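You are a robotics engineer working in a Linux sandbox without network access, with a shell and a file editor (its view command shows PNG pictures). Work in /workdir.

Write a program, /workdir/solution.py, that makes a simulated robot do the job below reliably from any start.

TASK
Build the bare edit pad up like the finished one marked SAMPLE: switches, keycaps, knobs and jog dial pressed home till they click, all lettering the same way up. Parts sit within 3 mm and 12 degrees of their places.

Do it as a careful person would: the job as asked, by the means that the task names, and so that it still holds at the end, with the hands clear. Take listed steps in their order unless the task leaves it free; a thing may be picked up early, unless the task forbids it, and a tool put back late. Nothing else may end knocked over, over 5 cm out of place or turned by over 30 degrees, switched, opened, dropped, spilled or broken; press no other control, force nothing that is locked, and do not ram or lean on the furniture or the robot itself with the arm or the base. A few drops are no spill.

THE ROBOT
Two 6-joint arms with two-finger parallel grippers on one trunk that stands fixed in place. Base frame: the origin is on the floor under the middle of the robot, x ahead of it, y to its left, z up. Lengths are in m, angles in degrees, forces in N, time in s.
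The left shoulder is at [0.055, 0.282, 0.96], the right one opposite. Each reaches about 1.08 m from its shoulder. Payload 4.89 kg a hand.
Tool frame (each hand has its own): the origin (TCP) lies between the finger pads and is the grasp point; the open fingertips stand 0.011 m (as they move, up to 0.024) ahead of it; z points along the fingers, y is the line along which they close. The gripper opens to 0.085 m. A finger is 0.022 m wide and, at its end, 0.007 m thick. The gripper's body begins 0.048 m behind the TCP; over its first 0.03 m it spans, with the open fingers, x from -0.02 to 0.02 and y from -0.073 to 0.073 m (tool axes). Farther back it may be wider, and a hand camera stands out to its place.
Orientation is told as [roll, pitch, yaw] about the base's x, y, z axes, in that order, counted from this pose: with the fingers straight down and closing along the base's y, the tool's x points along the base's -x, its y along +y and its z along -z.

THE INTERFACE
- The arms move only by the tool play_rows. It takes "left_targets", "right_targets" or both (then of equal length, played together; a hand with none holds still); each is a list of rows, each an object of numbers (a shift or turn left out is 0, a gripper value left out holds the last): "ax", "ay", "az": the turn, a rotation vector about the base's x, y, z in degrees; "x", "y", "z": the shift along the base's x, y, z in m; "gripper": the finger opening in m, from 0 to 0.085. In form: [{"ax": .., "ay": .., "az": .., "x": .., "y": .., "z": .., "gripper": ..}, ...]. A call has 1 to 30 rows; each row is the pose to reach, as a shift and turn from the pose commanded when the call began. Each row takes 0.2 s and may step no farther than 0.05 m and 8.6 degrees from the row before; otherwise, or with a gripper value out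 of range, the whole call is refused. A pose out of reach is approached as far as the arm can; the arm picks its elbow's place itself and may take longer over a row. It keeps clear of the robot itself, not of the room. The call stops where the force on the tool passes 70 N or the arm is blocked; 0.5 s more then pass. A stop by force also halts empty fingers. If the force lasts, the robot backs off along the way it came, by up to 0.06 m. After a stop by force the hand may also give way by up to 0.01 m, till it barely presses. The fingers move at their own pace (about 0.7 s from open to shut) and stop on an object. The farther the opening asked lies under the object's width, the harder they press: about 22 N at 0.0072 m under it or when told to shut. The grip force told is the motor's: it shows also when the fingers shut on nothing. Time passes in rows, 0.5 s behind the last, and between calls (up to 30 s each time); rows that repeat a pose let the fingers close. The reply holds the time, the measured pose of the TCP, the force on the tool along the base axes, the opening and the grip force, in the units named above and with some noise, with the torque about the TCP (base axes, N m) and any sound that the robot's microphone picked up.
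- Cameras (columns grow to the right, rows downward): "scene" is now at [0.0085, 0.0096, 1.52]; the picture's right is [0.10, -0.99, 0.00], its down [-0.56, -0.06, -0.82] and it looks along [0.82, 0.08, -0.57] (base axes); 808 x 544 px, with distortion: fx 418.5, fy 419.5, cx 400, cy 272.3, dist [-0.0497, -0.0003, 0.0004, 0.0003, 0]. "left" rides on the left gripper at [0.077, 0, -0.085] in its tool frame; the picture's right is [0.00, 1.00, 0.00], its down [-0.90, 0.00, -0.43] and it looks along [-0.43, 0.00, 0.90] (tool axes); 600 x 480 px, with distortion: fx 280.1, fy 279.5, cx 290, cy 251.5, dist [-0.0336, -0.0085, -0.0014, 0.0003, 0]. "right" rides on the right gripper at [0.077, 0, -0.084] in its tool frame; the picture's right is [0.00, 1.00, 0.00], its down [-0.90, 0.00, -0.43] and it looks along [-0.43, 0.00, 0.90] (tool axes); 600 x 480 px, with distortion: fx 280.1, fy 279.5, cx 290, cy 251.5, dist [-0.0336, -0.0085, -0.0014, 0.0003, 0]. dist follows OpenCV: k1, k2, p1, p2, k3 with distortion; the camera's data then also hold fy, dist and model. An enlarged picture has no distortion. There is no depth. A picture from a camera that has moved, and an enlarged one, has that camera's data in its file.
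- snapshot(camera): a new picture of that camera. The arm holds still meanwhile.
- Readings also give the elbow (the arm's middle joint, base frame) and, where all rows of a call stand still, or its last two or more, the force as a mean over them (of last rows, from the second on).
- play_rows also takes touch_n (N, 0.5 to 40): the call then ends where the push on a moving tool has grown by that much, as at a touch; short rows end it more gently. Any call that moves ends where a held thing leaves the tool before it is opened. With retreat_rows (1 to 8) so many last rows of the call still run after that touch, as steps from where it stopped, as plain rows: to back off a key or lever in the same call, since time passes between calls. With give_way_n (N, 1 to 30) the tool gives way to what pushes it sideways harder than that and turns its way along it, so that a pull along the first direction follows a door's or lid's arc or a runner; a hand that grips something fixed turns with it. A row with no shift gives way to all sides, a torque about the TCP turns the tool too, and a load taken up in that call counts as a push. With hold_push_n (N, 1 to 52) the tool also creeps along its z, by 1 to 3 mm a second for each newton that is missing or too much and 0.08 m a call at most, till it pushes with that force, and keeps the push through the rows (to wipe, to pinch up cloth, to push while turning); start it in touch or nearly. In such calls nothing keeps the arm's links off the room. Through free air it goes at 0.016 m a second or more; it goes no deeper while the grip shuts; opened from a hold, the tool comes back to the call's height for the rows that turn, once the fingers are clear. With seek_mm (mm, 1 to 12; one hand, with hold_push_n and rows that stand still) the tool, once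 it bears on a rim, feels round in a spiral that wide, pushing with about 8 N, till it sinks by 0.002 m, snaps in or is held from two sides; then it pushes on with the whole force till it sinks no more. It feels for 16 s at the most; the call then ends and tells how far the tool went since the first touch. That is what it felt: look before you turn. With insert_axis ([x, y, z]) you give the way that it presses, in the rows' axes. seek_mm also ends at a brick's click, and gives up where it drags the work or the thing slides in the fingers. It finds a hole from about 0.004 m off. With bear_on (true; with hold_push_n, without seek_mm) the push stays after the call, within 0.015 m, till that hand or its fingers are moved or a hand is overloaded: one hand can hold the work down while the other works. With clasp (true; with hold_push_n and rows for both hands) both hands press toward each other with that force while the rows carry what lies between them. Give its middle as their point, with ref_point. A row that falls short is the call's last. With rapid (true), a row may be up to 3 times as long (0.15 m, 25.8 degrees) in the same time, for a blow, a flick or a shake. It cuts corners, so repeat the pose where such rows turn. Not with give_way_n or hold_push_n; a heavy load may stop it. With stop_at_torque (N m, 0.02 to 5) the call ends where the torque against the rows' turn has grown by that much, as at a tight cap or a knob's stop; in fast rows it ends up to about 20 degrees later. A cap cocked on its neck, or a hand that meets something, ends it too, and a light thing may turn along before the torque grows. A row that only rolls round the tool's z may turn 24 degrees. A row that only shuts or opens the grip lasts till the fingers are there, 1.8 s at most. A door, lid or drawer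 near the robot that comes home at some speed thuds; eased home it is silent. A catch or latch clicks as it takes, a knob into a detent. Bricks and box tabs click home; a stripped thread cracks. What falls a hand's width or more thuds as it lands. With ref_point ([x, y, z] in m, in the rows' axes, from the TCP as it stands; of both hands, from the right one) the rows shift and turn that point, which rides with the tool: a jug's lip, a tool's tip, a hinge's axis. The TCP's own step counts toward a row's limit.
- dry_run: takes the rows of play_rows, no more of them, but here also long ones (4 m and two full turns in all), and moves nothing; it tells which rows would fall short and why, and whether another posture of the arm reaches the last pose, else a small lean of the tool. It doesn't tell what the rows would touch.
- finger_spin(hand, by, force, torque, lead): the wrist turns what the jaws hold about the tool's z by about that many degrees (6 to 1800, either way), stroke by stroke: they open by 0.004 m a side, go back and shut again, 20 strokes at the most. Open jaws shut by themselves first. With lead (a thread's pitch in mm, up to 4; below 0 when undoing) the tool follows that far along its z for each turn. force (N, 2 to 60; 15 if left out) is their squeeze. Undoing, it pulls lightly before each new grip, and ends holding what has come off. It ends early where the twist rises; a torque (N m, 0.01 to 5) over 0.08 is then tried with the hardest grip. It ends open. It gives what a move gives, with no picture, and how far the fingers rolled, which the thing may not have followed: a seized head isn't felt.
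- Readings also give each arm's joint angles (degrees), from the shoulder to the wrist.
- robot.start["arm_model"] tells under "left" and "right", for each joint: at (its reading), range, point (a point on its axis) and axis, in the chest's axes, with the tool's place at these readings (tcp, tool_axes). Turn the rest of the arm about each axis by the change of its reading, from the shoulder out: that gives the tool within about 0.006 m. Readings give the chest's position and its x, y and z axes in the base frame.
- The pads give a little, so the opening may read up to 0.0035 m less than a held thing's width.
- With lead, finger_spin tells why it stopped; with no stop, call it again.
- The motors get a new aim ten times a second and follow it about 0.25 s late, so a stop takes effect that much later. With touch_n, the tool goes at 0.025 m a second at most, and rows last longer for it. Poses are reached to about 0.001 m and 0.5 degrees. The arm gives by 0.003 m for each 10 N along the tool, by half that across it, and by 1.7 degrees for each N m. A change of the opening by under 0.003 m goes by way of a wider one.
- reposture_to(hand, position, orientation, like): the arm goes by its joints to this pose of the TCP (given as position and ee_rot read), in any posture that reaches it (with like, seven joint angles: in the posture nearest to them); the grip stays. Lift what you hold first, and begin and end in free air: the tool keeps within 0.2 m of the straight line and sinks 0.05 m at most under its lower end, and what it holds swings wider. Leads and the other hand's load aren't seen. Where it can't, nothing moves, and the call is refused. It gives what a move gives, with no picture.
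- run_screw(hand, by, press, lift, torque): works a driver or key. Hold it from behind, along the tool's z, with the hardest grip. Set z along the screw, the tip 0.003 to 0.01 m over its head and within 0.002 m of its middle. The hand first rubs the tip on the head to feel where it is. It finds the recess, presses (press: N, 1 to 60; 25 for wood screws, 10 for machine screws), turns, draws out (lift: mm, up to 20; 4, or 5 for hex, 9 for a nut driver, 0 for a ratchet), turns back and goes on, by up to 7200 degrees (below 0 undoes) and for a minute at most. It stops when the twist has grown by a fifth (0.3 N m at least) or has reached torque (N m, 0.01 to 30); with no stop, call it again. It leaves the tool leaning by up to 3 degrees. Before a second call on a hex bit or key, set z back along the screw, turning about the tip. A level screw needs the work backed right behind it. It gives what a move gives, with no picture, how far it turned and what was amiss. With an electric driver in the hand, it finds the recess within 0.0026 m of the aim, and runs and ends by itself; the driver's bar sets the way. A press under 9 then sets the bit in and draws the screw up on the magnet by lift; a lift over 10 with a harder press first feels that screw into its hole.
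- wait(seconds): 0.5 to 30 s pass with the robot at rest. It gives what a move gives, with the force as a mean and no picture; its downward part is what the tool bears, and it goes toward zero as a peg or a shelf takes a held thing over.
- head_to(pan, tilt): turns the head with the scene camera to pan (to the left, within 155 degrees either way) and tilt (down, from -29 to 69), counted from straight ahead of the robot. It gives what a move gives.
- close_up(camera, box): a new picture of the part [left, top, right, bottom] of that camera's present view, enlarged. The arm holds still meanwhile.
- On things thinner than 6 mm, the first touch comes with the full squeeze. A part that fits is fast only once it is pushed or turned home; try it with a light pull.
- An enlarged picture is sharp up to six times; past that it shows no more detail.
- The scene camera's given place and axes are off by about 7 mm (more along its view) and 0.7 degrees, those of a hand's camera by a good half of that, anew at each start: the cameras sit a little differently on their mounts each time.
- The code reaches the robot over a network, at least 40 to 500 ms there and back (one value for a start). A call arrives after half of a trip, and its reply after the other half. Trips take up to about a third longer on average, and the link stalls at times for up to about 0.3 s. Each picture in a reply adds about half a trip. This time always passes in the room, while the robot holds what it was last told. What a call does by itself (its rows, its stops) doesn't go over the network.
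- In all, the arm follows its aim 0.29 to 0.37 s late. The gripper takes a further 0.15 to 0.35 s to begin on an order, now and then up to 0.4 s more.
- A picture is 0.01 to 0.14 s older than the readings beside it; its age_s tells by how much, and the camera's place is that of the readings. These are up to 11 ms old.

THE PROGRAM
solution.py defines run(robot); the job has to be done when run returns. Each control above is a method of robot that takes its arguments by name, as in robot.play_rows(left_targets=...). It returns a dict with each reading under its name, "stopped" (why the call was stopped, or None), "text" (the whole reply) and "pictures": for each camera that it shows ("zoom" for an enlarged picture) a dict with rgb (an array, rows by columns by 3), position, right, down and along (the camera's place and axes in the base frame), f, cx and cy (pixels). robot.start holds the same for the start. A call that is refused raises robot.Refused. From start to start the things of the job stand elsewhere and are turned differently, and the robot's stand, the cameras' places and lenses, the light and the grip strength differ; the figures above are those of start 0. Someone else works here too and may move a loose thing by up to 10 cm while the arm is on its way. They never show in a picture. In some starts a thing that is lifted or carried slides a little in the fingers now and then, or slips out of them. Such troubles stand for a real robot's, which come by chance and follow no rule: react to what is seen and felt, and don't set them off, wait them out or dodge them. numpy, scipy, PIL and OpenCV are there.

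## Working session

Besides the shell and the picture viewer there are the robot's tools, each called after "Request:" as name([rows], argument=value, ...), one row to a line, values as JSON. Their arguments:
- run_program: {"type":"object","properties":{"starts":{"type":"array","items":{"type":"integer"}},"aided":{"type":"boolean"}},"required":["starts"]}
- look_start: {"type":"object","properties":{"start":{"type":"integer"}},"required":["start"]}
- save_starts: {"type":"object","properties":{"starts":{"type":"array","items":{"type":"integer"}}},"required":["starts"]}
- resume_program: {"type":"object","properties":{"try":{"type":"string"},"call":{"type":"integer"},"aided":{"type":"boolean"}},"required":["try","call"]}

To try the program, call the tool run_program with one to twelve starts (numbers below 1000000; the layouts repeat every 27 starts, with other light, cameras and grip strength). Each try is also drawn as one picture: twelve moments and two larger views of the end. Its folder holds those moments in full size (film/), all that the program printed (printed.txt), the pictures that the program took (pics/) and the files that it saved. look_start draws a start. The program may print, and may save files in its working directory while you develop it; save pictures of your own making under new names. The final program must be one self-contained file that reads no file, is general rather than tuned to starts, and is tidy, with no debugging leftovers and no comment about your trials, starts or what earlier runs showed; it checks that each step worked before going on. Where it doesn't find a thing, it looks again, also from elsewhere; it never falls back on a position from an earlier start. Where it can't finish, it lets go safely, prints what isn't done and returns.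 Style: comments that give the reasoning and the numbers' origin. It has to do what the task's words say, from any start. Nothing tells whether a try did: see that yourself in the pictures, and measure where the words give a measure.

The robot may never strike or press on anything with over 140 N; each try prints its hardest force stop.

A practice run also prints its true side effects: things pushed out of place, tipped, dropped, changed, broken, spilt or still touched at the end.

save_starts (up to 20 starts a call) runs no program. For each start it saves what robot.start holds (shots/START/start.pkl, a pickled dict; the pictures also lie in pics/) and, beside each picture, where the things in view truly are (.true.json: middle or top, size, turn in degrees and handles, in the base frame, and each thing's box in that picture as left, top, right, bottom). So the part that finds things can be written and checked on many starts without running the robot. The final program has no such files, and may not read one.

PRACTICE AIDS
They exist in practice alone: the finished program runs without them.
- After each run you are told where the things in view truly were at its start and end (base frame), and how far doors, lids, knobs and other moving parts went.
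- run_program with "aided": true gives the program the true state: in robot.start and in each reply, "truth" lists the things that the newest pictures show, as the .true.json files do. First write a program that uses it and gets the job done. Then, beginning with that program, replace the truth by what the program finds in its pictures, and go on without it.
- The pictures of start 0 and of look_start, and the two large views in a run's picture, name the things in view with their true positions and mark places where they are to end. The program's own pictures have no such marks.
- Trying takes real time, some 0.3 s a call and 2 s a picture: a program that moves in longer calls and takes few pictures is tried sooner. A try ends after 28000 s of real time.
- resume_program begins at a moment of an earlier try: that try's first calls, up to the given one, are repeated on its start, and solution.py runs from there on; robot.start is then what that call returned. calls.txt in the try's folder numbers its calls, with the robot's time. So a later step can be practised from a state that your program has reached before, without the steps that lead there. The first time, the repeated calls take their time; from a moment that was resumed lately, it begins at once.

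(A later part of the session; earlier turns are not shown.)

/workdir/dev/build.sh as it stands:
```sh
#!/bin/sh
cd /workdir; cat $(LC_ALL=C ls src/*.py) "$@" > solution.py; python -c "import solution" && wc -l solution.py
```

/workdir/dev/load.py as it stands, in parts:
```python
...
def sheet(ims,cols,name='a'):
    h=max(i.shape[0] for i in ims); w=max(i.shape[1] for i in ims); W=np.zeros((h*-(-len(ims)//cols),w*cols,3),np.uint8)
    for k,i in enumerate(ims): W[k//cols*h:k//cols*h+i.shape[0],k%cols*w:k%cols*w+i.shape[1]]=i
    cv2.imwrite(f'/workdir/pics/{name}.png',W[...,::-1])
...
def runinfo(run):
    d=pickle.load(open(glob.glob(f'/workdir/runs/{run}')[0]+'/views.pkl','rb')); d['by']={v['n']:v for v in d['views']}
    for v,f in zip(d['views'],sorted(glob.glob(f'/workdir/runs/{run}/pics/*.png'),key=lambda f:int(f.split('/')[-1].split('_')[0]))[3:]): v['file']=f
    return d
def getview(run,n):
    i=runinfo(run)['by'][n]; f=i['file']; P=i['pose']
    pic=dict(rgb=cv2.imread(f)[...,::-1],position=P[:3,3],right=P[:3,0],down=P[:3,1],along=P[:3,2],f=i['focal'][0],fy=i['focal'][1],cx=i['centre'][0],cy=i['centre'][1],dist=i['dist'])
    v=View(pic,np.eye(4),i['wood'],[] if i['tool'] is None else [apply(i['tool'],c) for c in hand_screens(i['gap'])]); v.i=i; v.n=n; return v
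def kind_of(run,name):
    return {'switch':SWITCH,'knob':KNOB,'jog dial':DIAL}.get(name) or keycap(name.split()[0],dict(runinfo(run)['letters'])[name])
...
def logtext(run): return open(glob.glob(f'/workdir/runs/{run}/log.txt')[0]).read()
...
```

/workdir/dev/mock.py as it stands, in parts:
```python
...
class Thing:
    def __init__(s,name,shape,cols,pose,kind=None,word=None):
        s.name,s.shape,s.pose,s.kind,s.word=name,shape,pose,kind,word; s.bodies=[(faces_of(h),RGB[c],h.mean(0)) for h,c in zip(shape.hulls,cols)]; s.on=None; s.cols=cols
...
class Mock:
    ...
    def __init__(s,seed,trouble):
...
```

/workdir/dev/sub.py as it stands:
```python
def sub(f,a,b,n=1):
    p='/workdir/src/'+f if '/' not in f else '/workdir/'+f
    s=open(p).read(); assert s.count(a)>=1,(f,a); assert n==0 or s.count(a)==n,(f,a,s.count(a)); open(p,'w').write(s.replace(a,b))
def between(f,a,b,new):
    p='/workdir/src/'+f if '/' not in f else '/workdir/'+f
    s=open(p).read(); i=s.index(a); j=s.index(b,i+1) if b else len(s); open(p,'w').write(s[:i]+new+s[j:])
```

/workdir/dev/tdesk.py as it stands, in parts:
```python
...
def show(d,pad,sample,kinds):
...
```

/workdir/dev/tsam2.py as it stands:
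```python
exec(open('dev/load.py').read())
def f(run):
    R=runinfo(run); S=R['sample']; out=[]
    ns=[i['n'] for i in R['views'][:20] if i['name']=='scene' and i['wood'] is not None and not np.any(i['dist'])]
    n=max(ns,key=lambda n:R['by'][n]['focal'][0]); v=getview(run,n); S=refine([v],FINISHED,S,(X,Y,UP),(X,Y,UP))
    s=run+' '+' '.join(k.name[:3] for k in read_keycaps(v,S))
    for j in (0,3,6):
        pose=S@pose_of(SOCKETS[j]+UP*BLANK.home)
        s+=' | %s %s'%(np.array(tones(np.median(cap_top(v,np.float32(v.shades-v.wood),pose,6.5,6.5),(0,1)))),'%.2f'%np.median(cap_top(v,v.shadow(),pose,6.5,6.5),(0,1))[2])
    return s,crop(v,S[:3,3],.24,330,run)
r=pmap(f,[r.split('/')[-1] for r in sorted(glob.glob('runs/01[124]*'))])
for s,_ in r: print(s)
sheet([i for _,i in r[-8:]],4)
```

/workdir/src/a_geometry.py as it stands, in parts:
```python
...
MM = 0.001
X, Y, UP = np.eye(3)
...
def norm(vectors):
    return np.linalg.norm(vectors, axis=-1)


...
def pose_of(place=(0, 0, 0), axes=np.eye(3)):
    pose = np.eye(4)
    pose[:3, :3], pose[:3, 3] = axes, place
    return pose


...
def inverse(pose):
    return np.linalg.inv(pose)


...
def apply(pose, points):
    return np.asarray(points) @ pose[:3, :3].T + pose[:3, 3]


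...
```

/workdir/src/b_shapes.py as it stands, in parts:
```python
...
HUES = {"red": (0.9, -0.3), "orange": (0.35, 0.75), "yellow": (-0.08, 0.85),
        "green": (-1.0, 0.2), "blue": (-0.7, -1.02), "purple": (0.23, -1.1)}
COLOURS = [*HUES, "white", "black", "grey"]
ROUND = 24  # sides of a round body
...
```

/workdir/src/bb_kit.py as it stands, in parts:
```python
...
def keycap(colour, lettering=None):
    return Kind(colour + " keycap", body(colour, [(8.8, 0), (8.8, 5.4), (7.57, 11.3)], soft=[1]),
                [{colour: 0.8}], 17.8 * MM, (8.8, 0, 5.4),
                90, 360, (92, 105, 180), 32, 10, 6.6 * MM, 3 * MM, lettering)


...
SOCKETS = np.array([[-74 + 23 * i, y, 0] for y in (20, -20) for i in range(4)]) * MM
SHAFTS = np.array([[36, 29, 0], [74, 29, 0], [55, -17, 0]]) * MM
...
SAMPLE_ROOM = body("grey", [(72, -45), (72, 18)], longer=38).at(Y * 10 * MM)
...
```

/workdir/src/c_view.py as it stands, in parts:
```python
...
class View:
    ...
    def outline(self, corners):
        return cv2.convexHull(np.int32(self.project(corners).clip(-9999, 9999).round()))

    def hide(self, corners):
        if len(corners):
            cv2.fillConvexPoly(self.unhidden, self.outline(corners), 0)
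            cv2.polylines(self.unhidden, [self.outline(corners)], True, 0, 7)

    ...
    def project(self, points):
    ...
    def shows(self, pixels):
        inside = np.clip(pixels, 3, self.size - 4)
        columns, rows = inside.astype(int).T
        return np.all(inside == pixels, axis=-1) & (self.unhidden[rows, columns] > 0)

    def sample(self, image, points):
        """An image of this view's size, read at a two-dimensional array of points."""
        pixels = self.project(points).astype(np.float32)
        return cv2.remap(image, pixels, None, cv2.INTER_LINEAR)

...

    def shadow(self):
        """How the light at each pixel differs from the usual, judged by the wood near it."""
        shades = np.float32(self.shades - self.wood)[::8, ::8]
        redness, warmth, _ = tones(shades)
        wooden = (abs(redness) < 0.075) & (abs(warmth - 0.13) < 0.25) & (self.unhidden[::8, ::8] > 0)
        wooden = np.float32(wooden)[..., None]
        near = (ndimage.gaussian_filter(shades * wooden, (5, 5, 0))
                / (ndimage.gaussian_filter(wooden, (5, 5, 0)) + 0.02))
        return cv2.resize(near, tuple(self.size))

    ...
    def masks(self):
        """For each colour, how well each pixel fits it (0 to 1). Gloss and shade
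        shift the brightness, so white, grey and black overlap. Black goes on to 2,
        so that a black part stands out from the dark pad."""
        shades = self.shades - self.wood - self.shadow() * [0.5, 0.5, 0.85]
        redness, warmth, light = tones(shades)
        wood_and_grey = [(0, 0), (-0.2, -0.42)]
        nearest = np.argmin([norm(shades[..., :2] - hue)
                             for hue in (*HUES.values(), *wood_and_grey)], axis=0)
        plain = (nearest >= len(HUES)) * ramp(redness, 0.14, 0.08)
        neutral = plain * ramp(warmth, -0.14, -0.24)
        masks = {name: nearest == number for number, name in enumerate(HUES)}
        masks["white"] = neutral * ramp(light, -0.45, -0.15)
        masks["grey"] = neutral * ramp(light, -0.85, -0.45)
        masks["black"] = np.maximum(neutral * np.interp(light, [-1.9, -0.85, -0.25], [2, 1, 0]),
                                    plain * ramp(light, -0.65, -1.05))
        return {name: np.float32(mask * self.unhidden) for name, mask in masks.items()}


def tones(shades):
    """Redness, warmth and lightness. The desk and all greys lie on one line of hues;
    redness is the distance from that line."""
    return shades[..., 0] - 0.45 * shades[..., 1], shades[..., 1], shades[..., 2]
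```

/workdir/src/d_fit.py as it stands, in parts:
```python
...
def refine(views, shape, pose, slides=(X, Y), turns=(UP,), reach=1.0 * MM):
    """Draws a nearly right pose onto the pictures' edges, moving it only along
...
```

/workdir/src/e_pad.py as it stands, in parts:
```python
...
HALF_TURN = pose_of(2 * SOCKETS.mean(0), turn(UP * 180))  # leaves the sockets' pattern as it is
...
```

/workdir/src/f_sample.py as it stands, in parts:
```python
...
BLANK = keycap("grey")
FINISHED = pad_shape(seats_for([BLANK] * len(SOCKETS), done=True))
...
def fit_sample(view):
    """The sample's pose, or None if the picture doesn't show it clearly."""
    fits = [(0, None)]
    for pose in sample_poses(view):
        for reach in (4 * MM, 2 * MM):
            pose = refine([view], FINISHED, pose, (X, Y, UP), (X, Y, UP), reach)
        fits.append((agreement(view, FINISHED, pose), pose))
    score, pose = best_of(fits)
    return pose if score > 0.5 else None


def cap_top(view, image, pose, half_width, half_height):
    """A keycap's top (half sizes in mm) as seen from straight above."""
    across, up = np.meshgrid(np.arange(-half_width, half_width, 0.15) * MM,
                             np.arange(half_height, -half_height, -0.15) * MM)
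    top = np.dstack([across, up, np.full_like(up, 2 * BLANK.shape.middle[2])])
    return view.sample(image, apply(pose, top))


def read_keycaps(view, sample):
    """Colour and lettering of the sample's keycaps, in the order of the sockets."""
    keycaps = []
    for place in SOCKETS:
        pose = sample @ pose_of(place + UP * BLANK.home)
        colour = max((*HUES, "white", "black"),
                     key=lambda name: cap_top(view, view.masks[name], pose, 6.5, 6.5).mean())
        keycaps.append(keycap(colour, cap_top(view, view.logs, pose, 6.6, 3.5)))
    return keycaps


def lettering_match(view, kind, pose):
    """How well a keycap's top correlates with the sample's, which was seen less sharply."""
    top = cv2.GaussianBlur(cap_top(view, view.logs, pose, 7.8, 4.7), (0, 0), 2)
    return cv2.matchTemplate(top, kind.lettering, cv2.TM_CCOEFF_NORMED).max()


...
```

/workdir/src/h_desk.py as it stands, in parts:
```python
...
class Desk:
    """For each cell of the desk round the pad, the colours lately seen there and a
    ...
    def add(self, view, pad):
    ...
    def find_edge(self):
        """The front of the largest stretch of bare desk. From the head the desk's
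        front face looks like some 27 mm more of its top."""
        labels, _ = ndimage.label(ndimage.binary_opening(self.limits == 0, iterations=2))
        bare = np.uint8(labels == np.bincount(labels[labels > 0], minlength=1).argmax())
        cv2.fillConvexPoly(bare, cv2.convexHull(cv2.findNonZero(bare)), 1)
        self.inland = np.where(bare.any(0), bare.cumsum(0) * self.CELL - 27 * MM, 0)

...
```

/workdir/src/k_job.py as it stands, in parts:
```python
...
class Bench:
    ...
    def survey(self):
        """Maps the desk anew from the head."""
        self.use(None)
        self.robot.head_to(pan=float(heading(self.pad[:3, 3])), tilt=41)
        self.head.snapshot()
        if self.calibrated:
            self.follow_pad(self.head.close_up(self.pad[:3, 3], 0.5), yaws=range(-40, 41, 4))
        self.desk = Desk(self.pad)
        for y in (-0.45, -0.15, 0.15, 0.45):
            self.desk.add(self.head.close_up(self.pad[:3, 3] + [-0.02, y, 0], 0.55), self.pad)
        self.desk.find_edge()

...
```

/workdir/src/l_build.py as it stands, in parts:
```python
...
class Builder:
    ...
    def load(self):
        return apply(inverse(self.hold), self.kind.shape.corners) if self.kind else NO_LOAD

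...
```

```bash
cd /workdir && export OMP_NUM_THREADS=1 && python - <<'E'
exec(open('dev/sub.py').read())
between('f_sample.py','def read_keycaps','def lettering_match','''def read_keycaps(view, sample):
    """Colour and lettering of the sample's keycaps, in the order of the sockets."""
    keycaps, shades = [], np.float32(view.shades - view.wood)
    for place in SOCKETS:
        pose = sample @ pose_of(place + UP * BLANK.home)
        *hue, light = np.median(cap_top(view, shades, pose, 6.5, 6.5), axis=(0, 1))
        # A white keycap's lightness is about 0.5, a black one's -0.9.
        hues = {**HUES, "white" if light > -0.2 else "black": NEUTRAL}
        colour = min(hues, key=lambda name: norm(np.subtract(hue, hues[name])))
        keycaps.append(keycap(colour, cap_top(view, view.logs, pose, 6.6, 3.5)))
    return keycaps


''')
sub('b_shapes.py','COLOURS = [','NEUTRAL = (-0.2, -0.42)\nCOLOURS = [')
sub('c_view.py','''        wood_and_grey = [(0, 0), (-0.2, -0.42)]
''','')
sub('c_view.py','*wood_and_grey)','NEUTRAL, (0, 0))')
sub('dev/tsam2.py',"S=refine([v],FINISHED,S,(X,Y,UP),(X,Y,UP))","S=refine([v],FINISHED,fit_sample(getview(run,n-1)),(X,Y,UP),(X,Y,UP))")
E
python dev/tsam2.py; cat src/g_parts.py src/h_desk.py; grep -v settle runs/014_start25/log.txt | tail -n 32 | cut -c1-150
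```

```text
011_start54 blu ora pur whi red gre bla yel | [-0.24 -1.04 -0.22] -0.20 | [-0.04 -0.36  0.45] -0.12 | [-0.   -0.42 -1.03] -0.79
011_start55 blu ora pur whi red gre bla yel | [-0.25 -1.02 -0.24] -0.09 | [-0.05 -0.36  0.57] -0.01 | [-0.02 -0.43 -0.97] -0.52
011_start58 blu ora pur whi red gre bla yel | [-0.24 -1.03 -0.12] -0.20 | [-0.05 -0.37  0.58] -0.07 | [-0.02 -0.43 -0.85] -0.45
011_start59 blu ora pur whi red gre bla yel | [-0.25 -1.04 -0.13] -0.21 | [-0.04 -0.37  0.58] -0.01 | [-0.02 -0.42 -0.87] -0.67
012_start16 blu ora pur whi red gre bla yel | [-0.24 -1.03 -0.1 ] -0.14 | [-0.03 -0.36  0.42] -0.20 | [ 0.01 -0.42 -1.02] -0.77
012_start19 blu ora pur whi red gre bla yel | [-0.24 -1.02 -0.14] -0.32 | [-0.05 -0.38  0.53] -0.68 | [ 0.01 -0.44 -0.88] -0.43
012_start2 blu ora pur whi red gre bla yel | [-0.25 -1.03 -0.19] -0.24 | [-0.04 -0.38  0.5 ] -0.04 | [-0.   -0.43 -0.95] -0.57
012_start25 blu ora pur whi red gre bla yel | [-0.26 -1.03 -0.11] -0.31 | [-0.05 -0.37  0.58] -0.03 | [-0.03 -0.43 -0.85] -0.74
012_start3 blu ora pur whi red gre bla yel | [-0.24 -1.02 -0.15] -0.23 | [-0.04 -0.36  0.55] -0.01 | [-0.02 -0.42 -0.88] -0.62
012_start4 blu ora pur whi red gre bla yel | [-0.25 -1.03 -0.18] -0.18 | [-0.04 -0.36  0.53] -0.07 | [-0.   -0.43 -0.94] -0.56
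014_start0 blu ora pur whi red gre bla yel | [-0.24 -1.03 -0.2 ] -0.17 | [-0.04 -0.35  0.44] -0.03 | [-0.01 -0.42 -1.02] -0.59
014_start10 blu ora pur whi red gre bla yel | [-0.21 -1.02 -0.15] -0.16 | [-0.03 -0.37  0.53] -0.12 | [-0.   -0.42 -0.88] -0.89
014_start16 blu ora pur whi red gre bla yel | [-0.24 -1.03 -0.1 ] -0.14 | [-0.03 -0.36  0.42] -0.14 | [ 0.01 -0.42 -1.02] -0.73
014_start19 yel bla gre red whi pur ora blu | [-0.5   0.92  0.  ] -0.47 | [ 1.14 -0.33 -0.42] -0.36 | [ 0.02  0.63 -0.17] -0.54
014_start2 blu ora pur whi red gre bla yel | [-0.24 -1.03 -0.19] -0.20 | [-0.04 -0.38  0.5 ] -0.03 | [ 0.   -0.43 -0.95] -0.53
014_start25 blu ora pur whi red gre bla yel | [-0.26 -1.03 -0.11] -0.31 | [-0.05 -0.37  0.59] -0.03 | [-0.03 -0.43 -0.85] -0.74
014_start3 blu ora pur whi red gre bla yel | [-0.24 -1.03 -0.15] -0.23 | [-0.04 -0.36  0.55] -0.01 | [-0.02 -0.42 -0.88] -0.64
014_start4 blu ora pur whi red gre bla yel | [-0.25 -1.03 -0.18] -0.17 | [-0.04 -0.36  0.53] -0.07 | [-0.01 -0.43 -0.94] -0.56
# ----------------------------------------------------------------------------
# Recognising loose parts
# ----------------------------------------------------------------------------

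# Qualities of a fit. A thing that merely has a part's colour and width, such as a
# plug or a memory stick, shares three of its sides at most and stays under the second.
SURE_FIT, FAIR_FIT = 0.72, 0.64
UPRIGHT = 10  # a part tilted less than this stands on its foot


def ring_mean(layer, inner, outer):
    """The mean of a map in a ring round each cell; radii in cells."""
    ticks = np.arange(-int(outer), int(outer) + 1)
    distance = np.hypot(ticks, ticks[:, None])
    ring = np.float32((distance >= inner) & (distance <= outer))
    return cv2.filter2D(np.float32(layer), -1, ring / ring.sum())


def likeness(layer_of, kind, cell):
    """How far each cell of the colour maps has all of a part's colours within its
    size, against an even ground (1 for a good match). Its first look is the likeliest."""
    radius = kind.width / 2 / cell
    scores = []
    for look, likelihood in zip(kind.looks, (1, 0.7)):
        matches = []
        for colour, share in look.items():
            layer = layer_of(colour) / share
            ground, square = (ring_mean(layer ** n, 1.8 * radius, 2.4 * radius) for n in (1, 2))
            excess = ring_mean(layer, 0, radius) - ground - np.sqrt(abs(square - ground ** 2)) / 2
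            matches.append(0.8 * excess.clip(0, 1) + 0.2 * excess.clip(0, 1.5))
        scores.append(likelihood * np.prod(matches, axis=0) ** (1 / len(look)))
    return np.max(scores, axis=0)


def locate(views, kind, guess, heights):
    """The place near `guess`, at one of the heights, that has the part's colours
    in all views; gives (likeness, place)."""
    ticks = np.arange(-72, 73, 1.5) * MM
    offsets = lattice(ticks, ticks, [0]).reshape(len(ticks), len(ticks), 3)
    found = []
    for height in heights:
        points = offsets + [guess[0], guess[1], height]
        scores = np.mean([likeness(lambda colour: view.sample(view.masks[colour], points),
                                   kind, 1.5 * MM) for view in views], axis=0)
        scores *= ramp(norm(offsets), 50 * MM, 10 * MM)
        found.append((scores.max(), points.reshape(-1, 3)[scores.argmax()]))
    return best_of(found)


def spill(view, kind, pose):
    """How much of the part's colours goes on past its outline, beyond what the
    ground has of them all round."""
    outside = np.ones_like(view.unhidden)
    for hull in kind.shape.hulls:
        cv2.fillConvexPoly(outside, view.outline(apply(pose, hull)), 0)
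    distance = cv2.distanceTransform(outside, cv2.DIST_L2, 3) / view.scale_at(pose[:3, 3])
    band = (distance > 0.7 * MM) & (distance < 2.2 * MM)
    values = np.max([view.masks[colour][band] for look in kind.looks for colour in look], axis=0)
    values = values.clip(0, 1)
    return max(values.mean() - np.median(values), 0) if band.any() else 1


def fit_quality(views, kind, pose):
    """Mostly the share of edges in place. Each view may shift the part by the few
    tenths of a mm by which the views disagree."""
    shape = kind.shape
    edges, colour, spilt = np.mean(
        [(agreement(view, shape, refine([view], shape, pose, turns=(), reach=0.4 * MM)),
          colour_agreement(view, shape, pose), spill(view, kind, pose)) for view in views], axis=0)
    return edges - 0.6 * max(0.6 - colour, 0) - 0.6 * spilt


def poses_lying(views, kind, tilt, ground):
    """The few best poses of a part that lies with this tilt over a point of the ground."""
    poses = [shifted(kind.shape.resting(turn(UP * yaw) @ turn(Y * tilt)), ground)
             for yaw in np.arange(0, kind.grip_step if tilt % 180 == 0 else 360, 7.5)]
    scores, poses = map(np.array, zip(*search(views, kind.shape, poses, 7 * MM, 0.7 * MM)))
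    peaks = np.flatnonzero(scores == ndimage.maximum_filter(scores, 7, mode="wrap"))
    return [refine(views, kind.shape, poses[n]) for n in peaks[np.argsort(-scores[peaks])[:4]]]


def judged(views, kind, pose, doubt=0.0):
    """(quality, kind, pose), with a keycap turned as its lettering says. Only an
    upright one shows lettering, which tells more than its outline does."""
    quality = fit_quality(views, kind, pose) - doubt
    if kind.lettering is not None and tilt_of(pose) < UPRIGHT:
        correlation, pose = lettering_up(views, kind, pose)
        quality += np.interp(correlation, [0.4, 0.8], [-0.3, 0.1])
    return quality, kind, pose


def identify(views, wanted, kinds, middle, desk_height, ground_height):
    """Which part lies at a place, and how; gives (quality, kind, pose). All kinds of
    a like colour compete, in every way they can rest on the desk. Only if none fits
    well is the wanted one tried on top of something, and leaning."""
    fits = []
    for kind in kinds:
        score, place = locate(views, kind, middle, [desk_height + kind.shape.middle[2]])
        if kind is wanted or (score > 0.3 and norm((place - middle)[:2]) < 10 * MM):
            fits += [judged(views, kind, pose) for tilt in (0, *kind.tipped)
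                     for pose in poses_lying(views, kind, tilt, np.r_[place[:2], desk_height])]
    if best_of(fits)[0] > SURE_FIT + 0.04:
        return best_of(fits)

    shape = wanted.shape
    for tilt in (0, *wanted.tipped, 25, 55, 120, 155):
        rise = apply(shape.resting(turn(Y * tilt)), shape.middle)[2]
        for ground in {max(middle[2] - rise, desk_height), ground_height}:
            place = locate(views, wanted, middle, [ground + rise])[1]
            for pose in poses_lying(views, wanted, tilt, np.r_[place[:2], ground])[:2]:
                # More unknowns always gain a little, hence the doubts.
                level = refine(views, shape, pose, (X, Y, UP), reach=1.5 * MM)
                leaning = refine(views, shape, level, (X, Y, UP), (X, Y, UP), 1.5 * MM)
                fits += [judged(views, wanted, each, doubt)
                         for each, doubt in ((level, 0.04), (leaning, 0.07))
                         if apply(each, shape.corners)[:, 2].min() > desk_height - 1.5 * MM]
    return best_of(fits)


# ----------------------------------------------------------------------------
# The map of the desk
# ----------------------------------------------------------------------------

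def top_of(planes, pose, cells):
    """How far a convex body reaches over each point; 0 where it isn't over it."""
    normals = planes[:, :3] @ pose[:3, :3].T
    outside = (cells - pose[:3, 3]) @ normals.T + planes[:, 3]
    rate = normals[:, 2] + 1e-9
    crossing = -outside / rate
    top = crossing[..., rate > 0].min(-1)
    return top.clip(0) * (top > crossing[..., rate < 0].max(-1))


class Desk:
    """For each cell of the desk round the pad, the colours lately seen there and a
    limit to how high anything there can stand. The cameras give no depth, but a ray
    that ends on bare desk has passed through free air."""
    CELL = 3 * MM
    LEVELS = np.array([0, 4, 8, 12, 17, 23, 30, 40, 52, 66, 82, 100, 125, 150]) * MM
    PART_MIDDLE = 8 * MM

    def __init__(self, pad):
        xs, ys = np.arange(-0.3, 0.3, self.CELL), np.arange(-0.63, 0.63, self.CELL)
        self.cells = lattice(pad[0, 3] + xs, pad[1, 3] + ys, [0]).reshape(len(xs), len(ys), 3)
        self.set_height(pad)
        self.limits = np.full(self.cells.shape[:2], self.LEVELS[-1], np.float32)
        self.inland = np.zeros_like(self.limits)  # the distance behind the desk's front edge
        self.looks = np.zeros_like(self.limits)
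        self.layers = {colour: np.zeros_like(self.limits) for colour in COLOURS}

    def set_height(self, pad):
        self.height = self.cells[..., 2] = pad[2, 3] - PAD_HEIGHT

    def add(self, view, pad):
        bare = cv2.erode(view.bare_desk, np.ones((2, 2)))
        # What covers the desk where nothing known is in the line of sight is new.
        new = view.sample(view.unhidden - view.bare_desk, self.cells) > 0.99
        for level in self.LEVELS[1:]:
            way = (view.eye - self.cells) * level / (view.eye[2] - self.height)
            index = np.float32((self.cells + way - self.cells[0, 0]) / self.CELL)
            new &= cv2.remap(self.limits, index[..., 1], index[..., 0], cv2.INTER_NEAREST) < level
        new = ndimage.binary_dilation(ndimage.binary_erosion(new), iterations=3)
        self.limits[new] = self.limits[new].clip(PAD_HEIGHT)
        for level in self.LEVELS[:-1]:
            open_cells = np.nonzero(self.limits > level)
            pixels = view.project(self.cells[open_cells] + UP * (level + 2 * MM))
            free = ndimage.map_coordinates(bare, pixels.T[::-1], order=1) > 0.99
            self.limits[tuple(index[free] for index in open_cells)] = level

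        ground = top_of(CASE.planes[0], pad, self.cells)[..., None]
        pixels = np.float32(view.project(self.cells + UP * (ground + self.PART_MIDDLE)))
        seen = cv2.remap(view.unhidden, pixels, None, cv2.INTER_NEAREST)
        self.looks += seen
        weight = seen / self.looks.clip(1, 2.5)
        for colour, layer in self.layers.items():
            mask = cv2.blur(view.masks[colour], (3, 3))
            layer += weight * (cv2.remap(mask, pixels, None, cv2.INTER_LINEAR) - layer)

    def find_edge(self):
        """The front of the largest stretch of bare desk. From the head the desk's
        front face looks like some 27 mm more of its top."""
        labels, _ = ndimage.label(ndimage.binary_opening(self.limits == 0, iterations=2))
        bare = np.uint8(labels == np.bincount(labels[labels > 0], minlength=1).argmax())
        cv2.fillConvexPoly(bare, cv2.convexHull(cv2.findNonZero(bare)), 1)
        self.inland = np.where(bare.any(0), bare.cumsum(0) * self.CELL - 27 * MM, 0)

    def likely_places(self, kind, pad):
        """(score, place) of the patches that have the part's colours and size; a
        patch with bare desk round it counts for more."""
        radius = kind.width / 2 / self.CELL
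        taken = (self.limits > 0) & (self.inland > -15 * MM)
        scores = likeness(lambda colour: self.layers[colour] * taken, kind, self.CELL)
        crowded = ramp(ring_mean(self.limits > 5 * MM, radius + 4, radius + 7), 0, 0.4)
        scores *= np.where(top_of(CASE.planes[0], pad, self.cells) > 0, 0.6, 1 - 0.6 * crowded)
        peaks = (scores == ndimage.maximum_filter(scores, int(2 * radius) | 1)) & (scores > 0.08)
        return list(zip(scores[peaks], self.cells[peaks] + UP * self.PART_MIDDLE))

    def free_spots(self, kind, near, count=60):
        """Places on bare desk with room for a part and the fingers, nearest first."""
        bare = (self.limits == 0) & (self.inland > 20 * MM)
        room = ndimage.distance_transform_edt(bare) * self.CELL
        spots = self.cells[::7, ::7][room[::7, ::7] > kind.width / 2 + 20 * MM]
        return spots[np.argsort(norm(spots - near))[:count]]


class Relief:
    """The desk's limits on a finer grid, with bodies of known shape in their true
    form. `known` and `left_out` are lists of (shape, pose)."""
    FINER = 3
    CELL = Desk.CELL / FINER

    def __init__(self, desk, known, left_out=()):
        self.origin = desk.cells[0, 0] - (X + Y) * self.CELL * (self.FINER // 2)
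        self.heights = np.kron(desk.limits * (desk.inland >= 0),
                               np.ones((self.FINER, self.FINER), np.float32))
        # The limits are loose round a body, where no camera sees its foot.
        for shape, pose in (*known, *left_out):
            outline = cv2.convexHull(self.index(apply(pose, shape.corners))[:, ::-1].copy())
            cv2.fillConvexPoly(self.heights, outline, 0)
            cv2.polylines(self.heights, [outline], True, 0, round(12 * MM / self.CELL))
        for shape, pose in known:
            for hull, planes in zip(shape.hulls, shape.planes):
                corners = self.index(apply(pose, hull))
                window = tuple(map(slice, corners.min(0), corners.max(0) + 1))
                rows, columns = np.mgrid[window] * self.CELL
                cells = self.origin + rows[..., None] * X + columns[..., None] * Y
                self.heights[window] = np.maximum(self.heights[window], top_of(planes, pose, cells))
        self.widened = cv2.dilate(self.heights, np.ones((21, 21)))

    def index(self, points):
        index = np.rint((points - self.origin)[..., :2] / self.CELL).astype(np.int32)
        return index.clip(0, np.int32(self.heights.shape) - 1)

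    def depths(self, points, widened=False):
        """How deep points lie in the relief, or in the relief widened by 10 mm."""
        index = self.index(points)
        heights = self.widened if widened else self.heights
        return self.origin[2] + heights[index[..., 0], index[..., 1]] - points[..., 2]


 754  1069   grasp knob cost 0.1 left seat slant 0 lean 0 stretch 0.600 roll 6 clash 0.0 cpu 0.1
 763  1083   picked knob gap 19.0
 766  1087     pad 766 True 0.86 moved [ 0.4 -0.2  0. ] 0.32 cpu 0.7
 770  1092     held knob 770 0.74 0.74 [0. 0. 0.] gap 19.0
 770  1092     pad 770 True 0.87 moved [0.2 0.3 0. ] 0.03 cpu 0.1
 772  1098    ! play_rows stopped in row 10 (left hand): it sank and bears again, or is held fro ['heard: snap']
 772  1098   press knob True end [-1.   0.3  0.1] ): it sank and bears again, or is held from two
 776  1101   home knob True 776 q 0.87 [ 0.7 -0.   0. ] yaw -1.0 tilt 0.0
 776  1101 SEAT 17 knob True
 784  1110   id jog dial [780, 784] [911.2 260.1 793.9] -> jog dial q 0.88 [911.7 260.2 780.3] yaw -0.3 tilt 0.0 cpu 0.7
 784  1110   grasp jog dial cost 0.1 left seat slant 0 lean 0 stretch 0.761 roll 1 clash 0.0 cpu 0.1
 792  1123   picked jog dial gap 43.8
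 795  1127     pad 795 True 0.84 moved [-0.8 -0.2  0. ] -0.41 cpu 0.8
 801  1134     held jog dial 801 0.89 0.89 [0. 0. 0.] gap 43.8
 801  1134     pad 801 True 0.87 moved [-0.3  0.3  0. ] 0.24 cpu 0.4
 803  1138    ! play_rows stopped in row 10 (left hand): it sank and bears again, or is held fro ['heard: snap']
 803  1138   press jog dial True end [0.3 0.  0.2] ): it sank and bears again, or is held from two
 807  1142   home jog dial True 807 q 0.86 [-0.1  0.6  0. ] yaw -1.9 tilt 0.0
 807  1142 SEAT 18 jog dial True
 810  1145     pad 810 True 0.80 moved [-0.5 -0.3  0. ] 0.16 cpu 0.3
 813  1149   home blue keycap True 813 q 1.01 [-0.8 -0.4  0. ] yaw -0.7 tilt 0.0
 816  1152   home orange keycap True 816 q 1.02 [-0.8 -0.4  0. ] yaw -0.7 tilt 0.0
 819  1155   home purple keycap True 819 q 0.99 [-0.4 -0.2  0. ] yaw -1.0 tilt 0.0
 822  1158   home white keycap True 822 q 1.02 [-0.6 -0.4  0. ] yaw -0.7 tilt 0.0
 825  1160   home red keycap True 825 q 1.00 [-0.7 -0.3  0. ] yaw 0.2 tilt 0.0
 828  1163   home green keycap True 828 q 1.03 [-0.2 -0.5  0. ] yaw -0.4 tilt 0.0
 831  1166   home black keycap True 831 q 0.97 [-0.3 -0.4  0. ] yaw -0.8 tilt 0.0
 834  1169   home yellow keycap True 834 q 1.02 [-0.8 -0.2  0. ] yaw -1.0 tilt 0.0
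 837  1172   home knob True 837 q 0.87 [-0.8  0.1  0. ] yaw 5.6 tilt 0.0
 840  1174   home knob True 840 q 0.89 [-0.5  0.2  0. ] yaw 6.3 tilt 0.0
 843  1177   home jog dial True 843 q 0.97 [-0.7  0.3  0. ] yaw -1.2 tilt 0.0
 845  1182 END pad [812.7  94.6 804.7] yaw -176.8 tilt 0.0 real 871 cpu 91
```

```bash
cd /workdir && export OMP_NUM_THREADS=1 && python - <<'E'
exec(open('dev/sub.py').read())
sub('f_sample.py','''    return pose if score > 0.5 else None
''','''    if score < 0.6:
        return None
    # Only the knobs settle the half turn, so both their possible places have to show.
    knobs = apply(pose, np.vstack([SHAFTS, apply(HALF_TURN, SHAFTS)]))
    return pose if view.shows(view.project(knobs)).all() else None
''')
open('dev/load.py','a').write('''
def replay(run,upto):
    """desk map as it was after call `upto`"""
    R=runinfo(run); L=logtext(run); sv=[int(m[1]) for m in re.finditer(r'^ *(\\d+) +\\d+ survey',L,re.M) if int(m[1])<=upto][-1]
    desk=Desk(R['by'][sv]['pad'])
    for n in range(sv-3,sv+1): desk.add(getview(run,n),R['by'][n]['pad'])
    desk.find_edge(); yield sv,desk
    for i in R['views']:
        if sv<i['n']<=upto and i['name']!='scene' and np.any(i['dist']):
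            v=getview(run,i['n'])
            if i['kind']: v.hide(apply(i['tool']@inverse(i['hold']),kind_of(run,i['kind']).shape.corners))
            desk.add(v,i['pad']); yield i['n'],desk
def deskpic(desk,label='',k=2):
    im=cv2.applyColorMap(np.uint8(np.sqrt(desk.limits/.15)*255),cv2.COLORMAP_TURBO)[::-1,::-1,::-1].copy(); im[(desk.inland<0)[::-1,::-1]]//=2
    im=cv2.resize(im,None,fx=k,fy=k,interpolation=cv2.INTER_NEAREST); cv2.putText(im,label,(2,14),0,.5,(255,255,255),1); return im
''')
E
cat > dev/t.py <<'E'
exec(open('dev/load.py').read())
ims=[]
for n,d in replay('014_start25',545):
    if n in (53,298,322,326,355,544): ims.append(deskpic(d,str(n)))
sheet(ims,2)
E
python dev/t.py
```

```text
(no output)
```

View /workdir/pics/a.png

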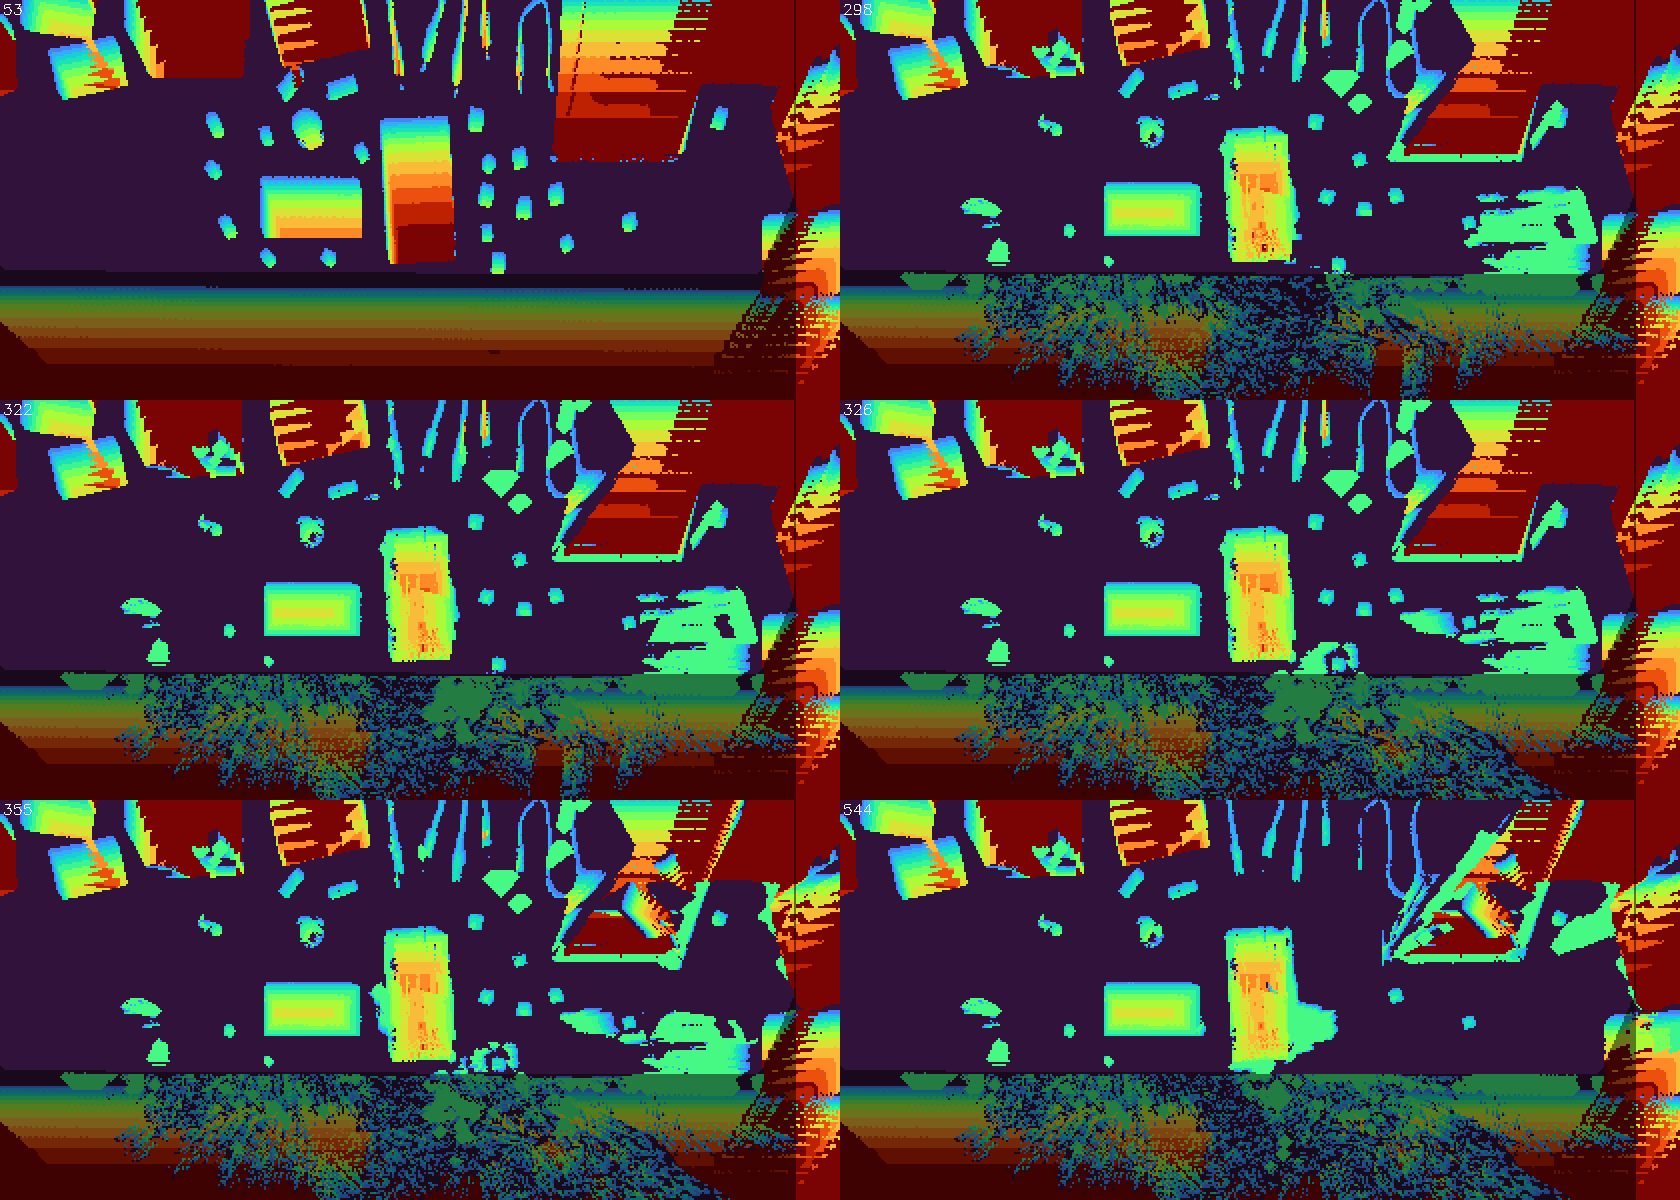

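```bash
cd /workdir && export OMP_NUM_THREADS=1 && cat > dev/t.py <<'E'
exec(open('dev/load.py').read())
ims=[]
for n in (326,355,544):
    v=getview('014_start25',n); r,w,l=tones(v.shades-v.wood)
    ims+=[v.rgb,np.uint8(np.dstack([abs(r)<.075,abs(w-.04)<.21,l>-.75])*255*v.unhidden[...,None])]
sheet(ims,2)
E
python dev/t.py && echo ok
```

```text
ok
```

View /workdir/pics/a.png

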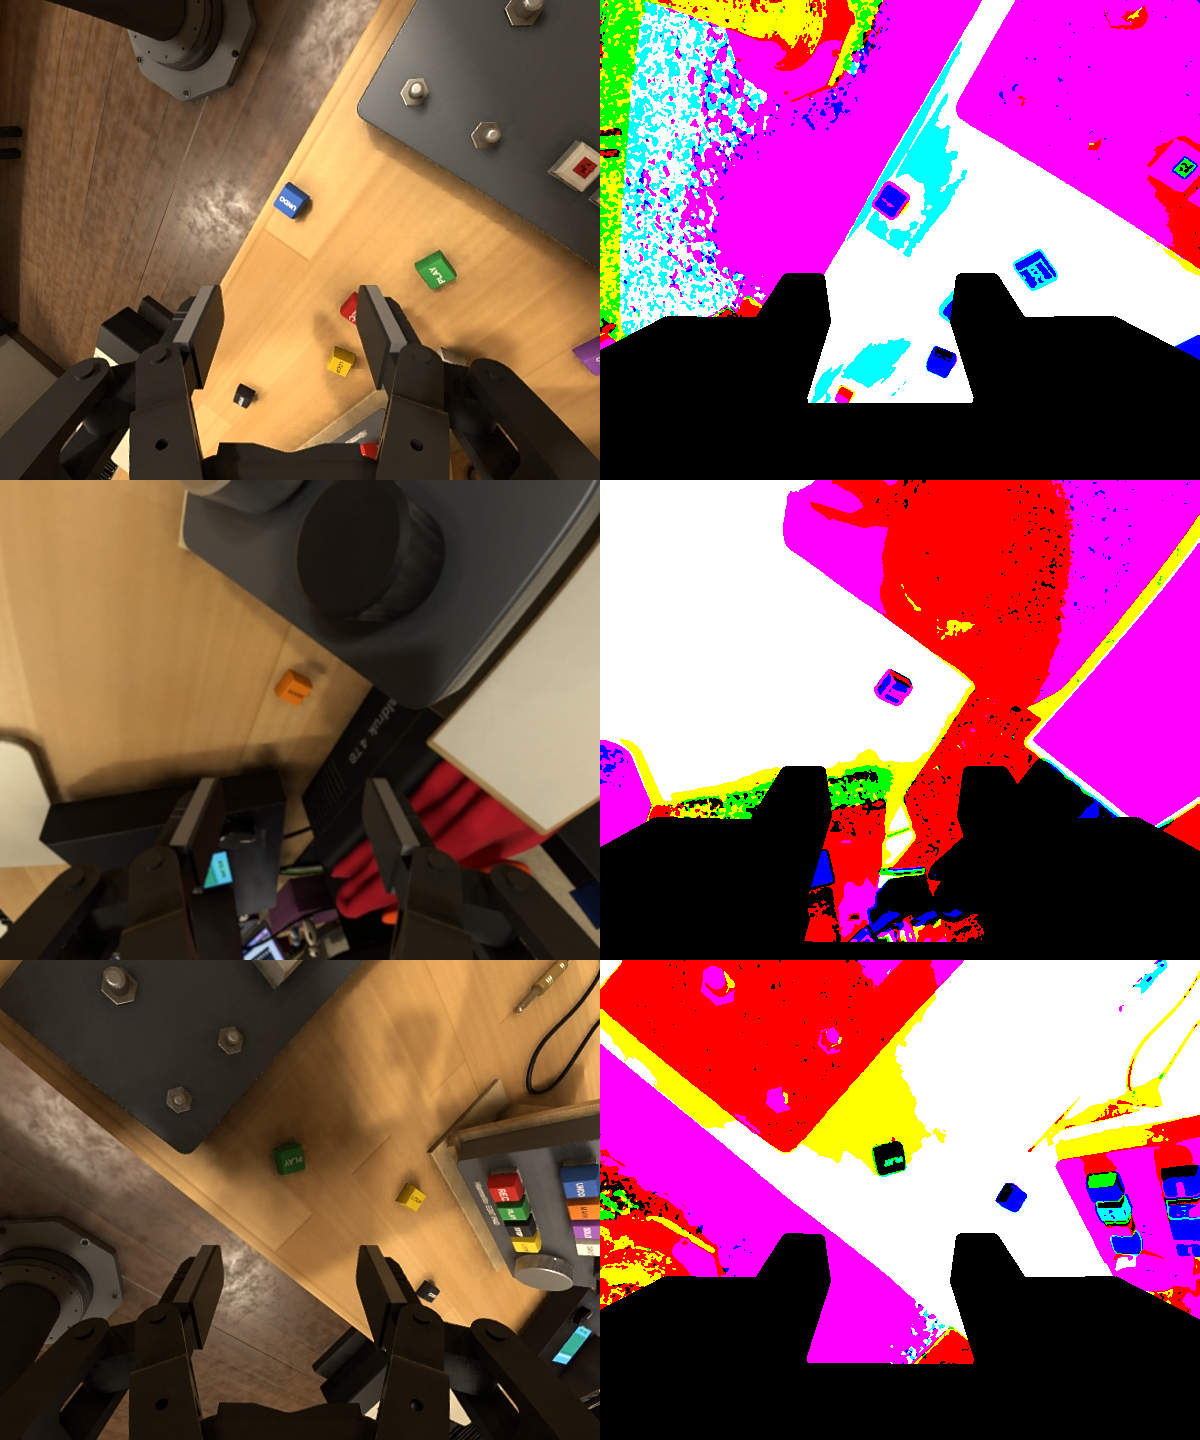

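```bash
cd /workdir && export OMP_NUM_THREADS=1 && python - <<'E'
exec(open('dev/sub.py').read())
sub('c_view.py','''    def shadow(self):''','''    def covered_desk(self):
        """Which pixels can't show wood, however it is lit."""
        redness, warmth, _ = tones(self.shades - self.wood)
        return np.float32(((abs(redness) > 0.17) | (abs(warmth - 0.1) > 0.35)) * self.unhidden)

    def shadow(self):''')
sub('h_desk.py','view.unhidden - view.bare_desk','view.covered_desk()')
sub('h_desk.py','self.inland > 20 * MM','self.inland > 30 * MM')
E
cat > dev/t.py <<'E'
exec(open('dev/load.py').read())
ims=[]
for n,d in replay('014_start25',800):
    if n in (258,298,326,355,544,689): ims.append(deskpic(d,str(n)))
sheet(ims,2)
E
python dev/t.py && dev/build.sh dev/debug.py
```

```text
2016 solution.py
```

View /workdir/pics/a.png

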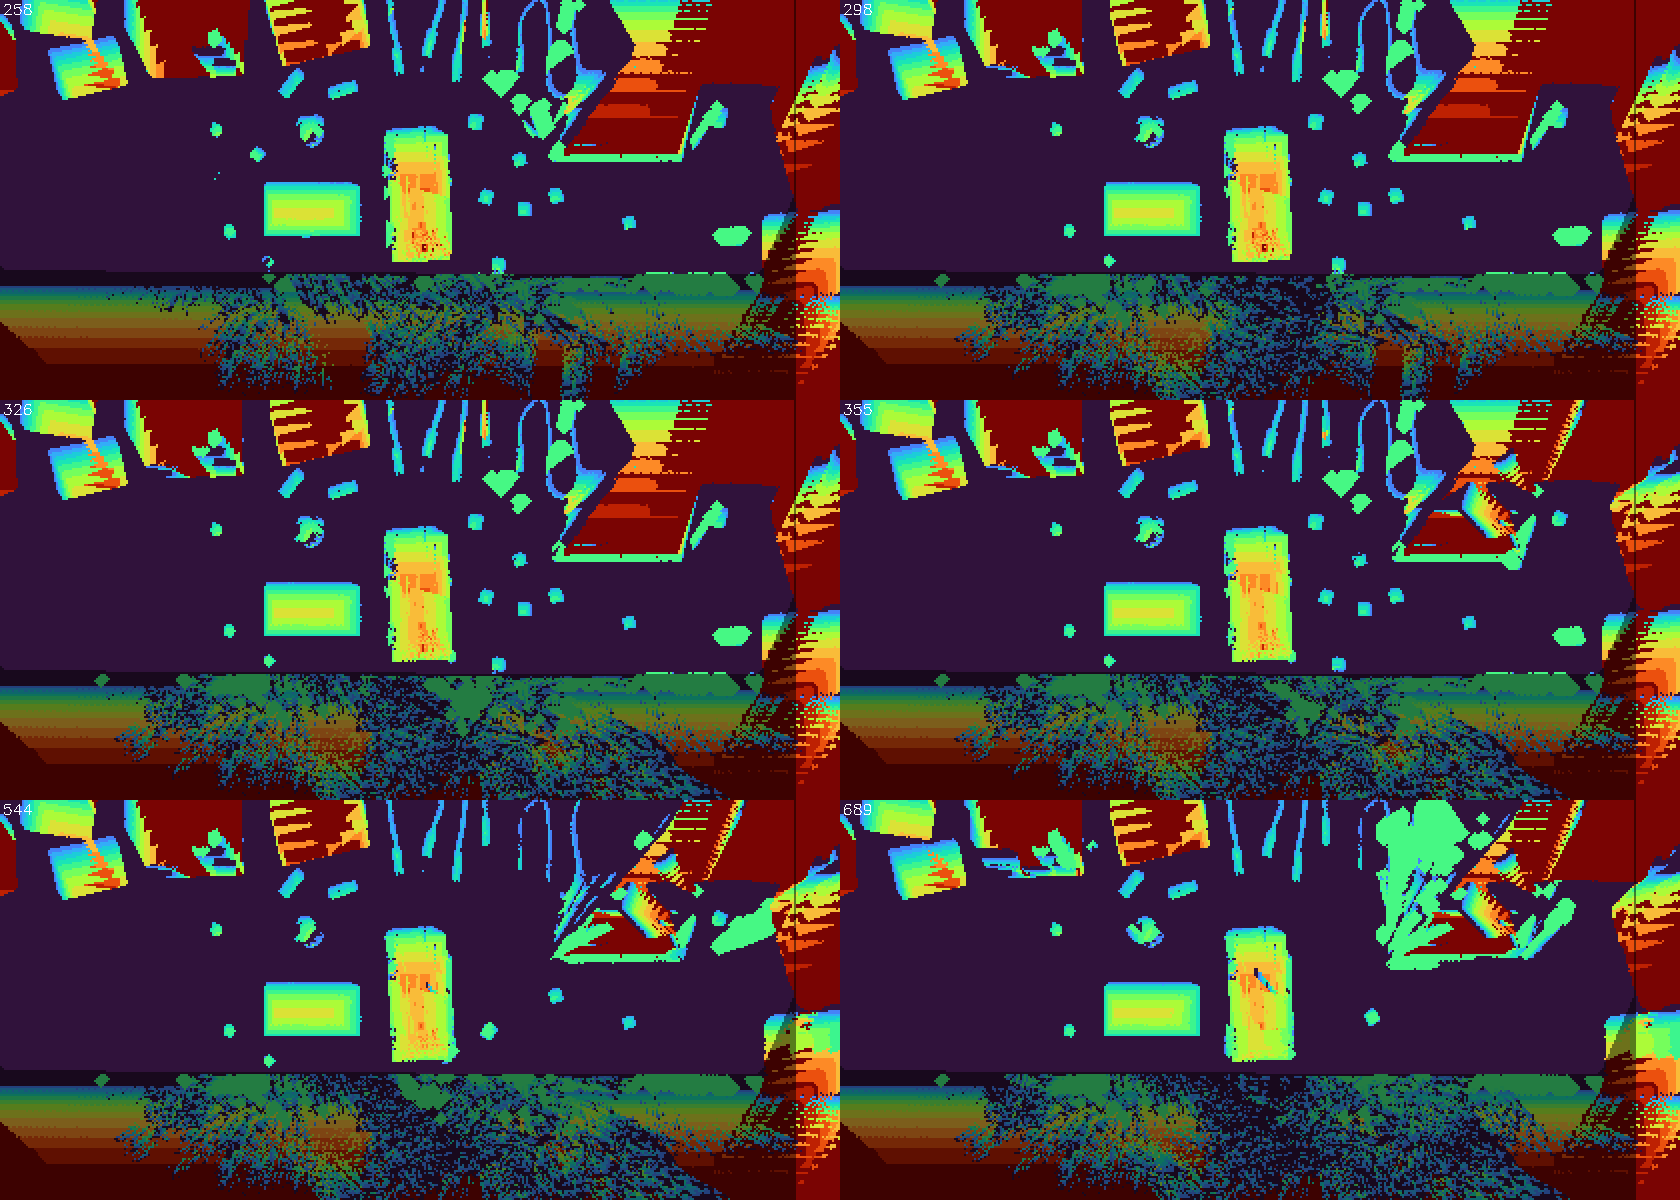

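```bash
cd /workdir && export OMP_NUM_THREADS=1 && python - <<'E'
exec(open('dev/sub.py').read())
sub('h_desk.py','''    def __init__(self, pad):
''','''    def __init__(self, pad, sample):
        self.sample_corners = apply(sample, SAMPLE_ROOM.corners)
''')
sub('h_desk.py','''        new = view.sample(view.covered_desk(), self.cells) > 0.99
''','''        covered = cv2.fillConvexPoly(view.covered_desk(), view.outline(self.sample_corners), 0)
        new = view.sample(covered, self.cells) > 0.99
''')
sub('k_job.py','Desk(self.pad)','Desk(self.pad, self.sample)')
sub('dev/load.py',"Desk(R['by'][sv]['pad'])","Desk(R['by'][sv]['pad'],R['sample'])")
E
python dev/t.py && dev/build.sh dev/debug.py && timeout 100 python dev/mock.py 1 0.0; grep -c SEAT /tmp/mock1/log.txt
```

```text
2018 solution.py
The pad is built up.
mock 1 seated 19 cap yaws [0, 0, 0, 0, 0, 0, 0, 0] clock 573
19
```

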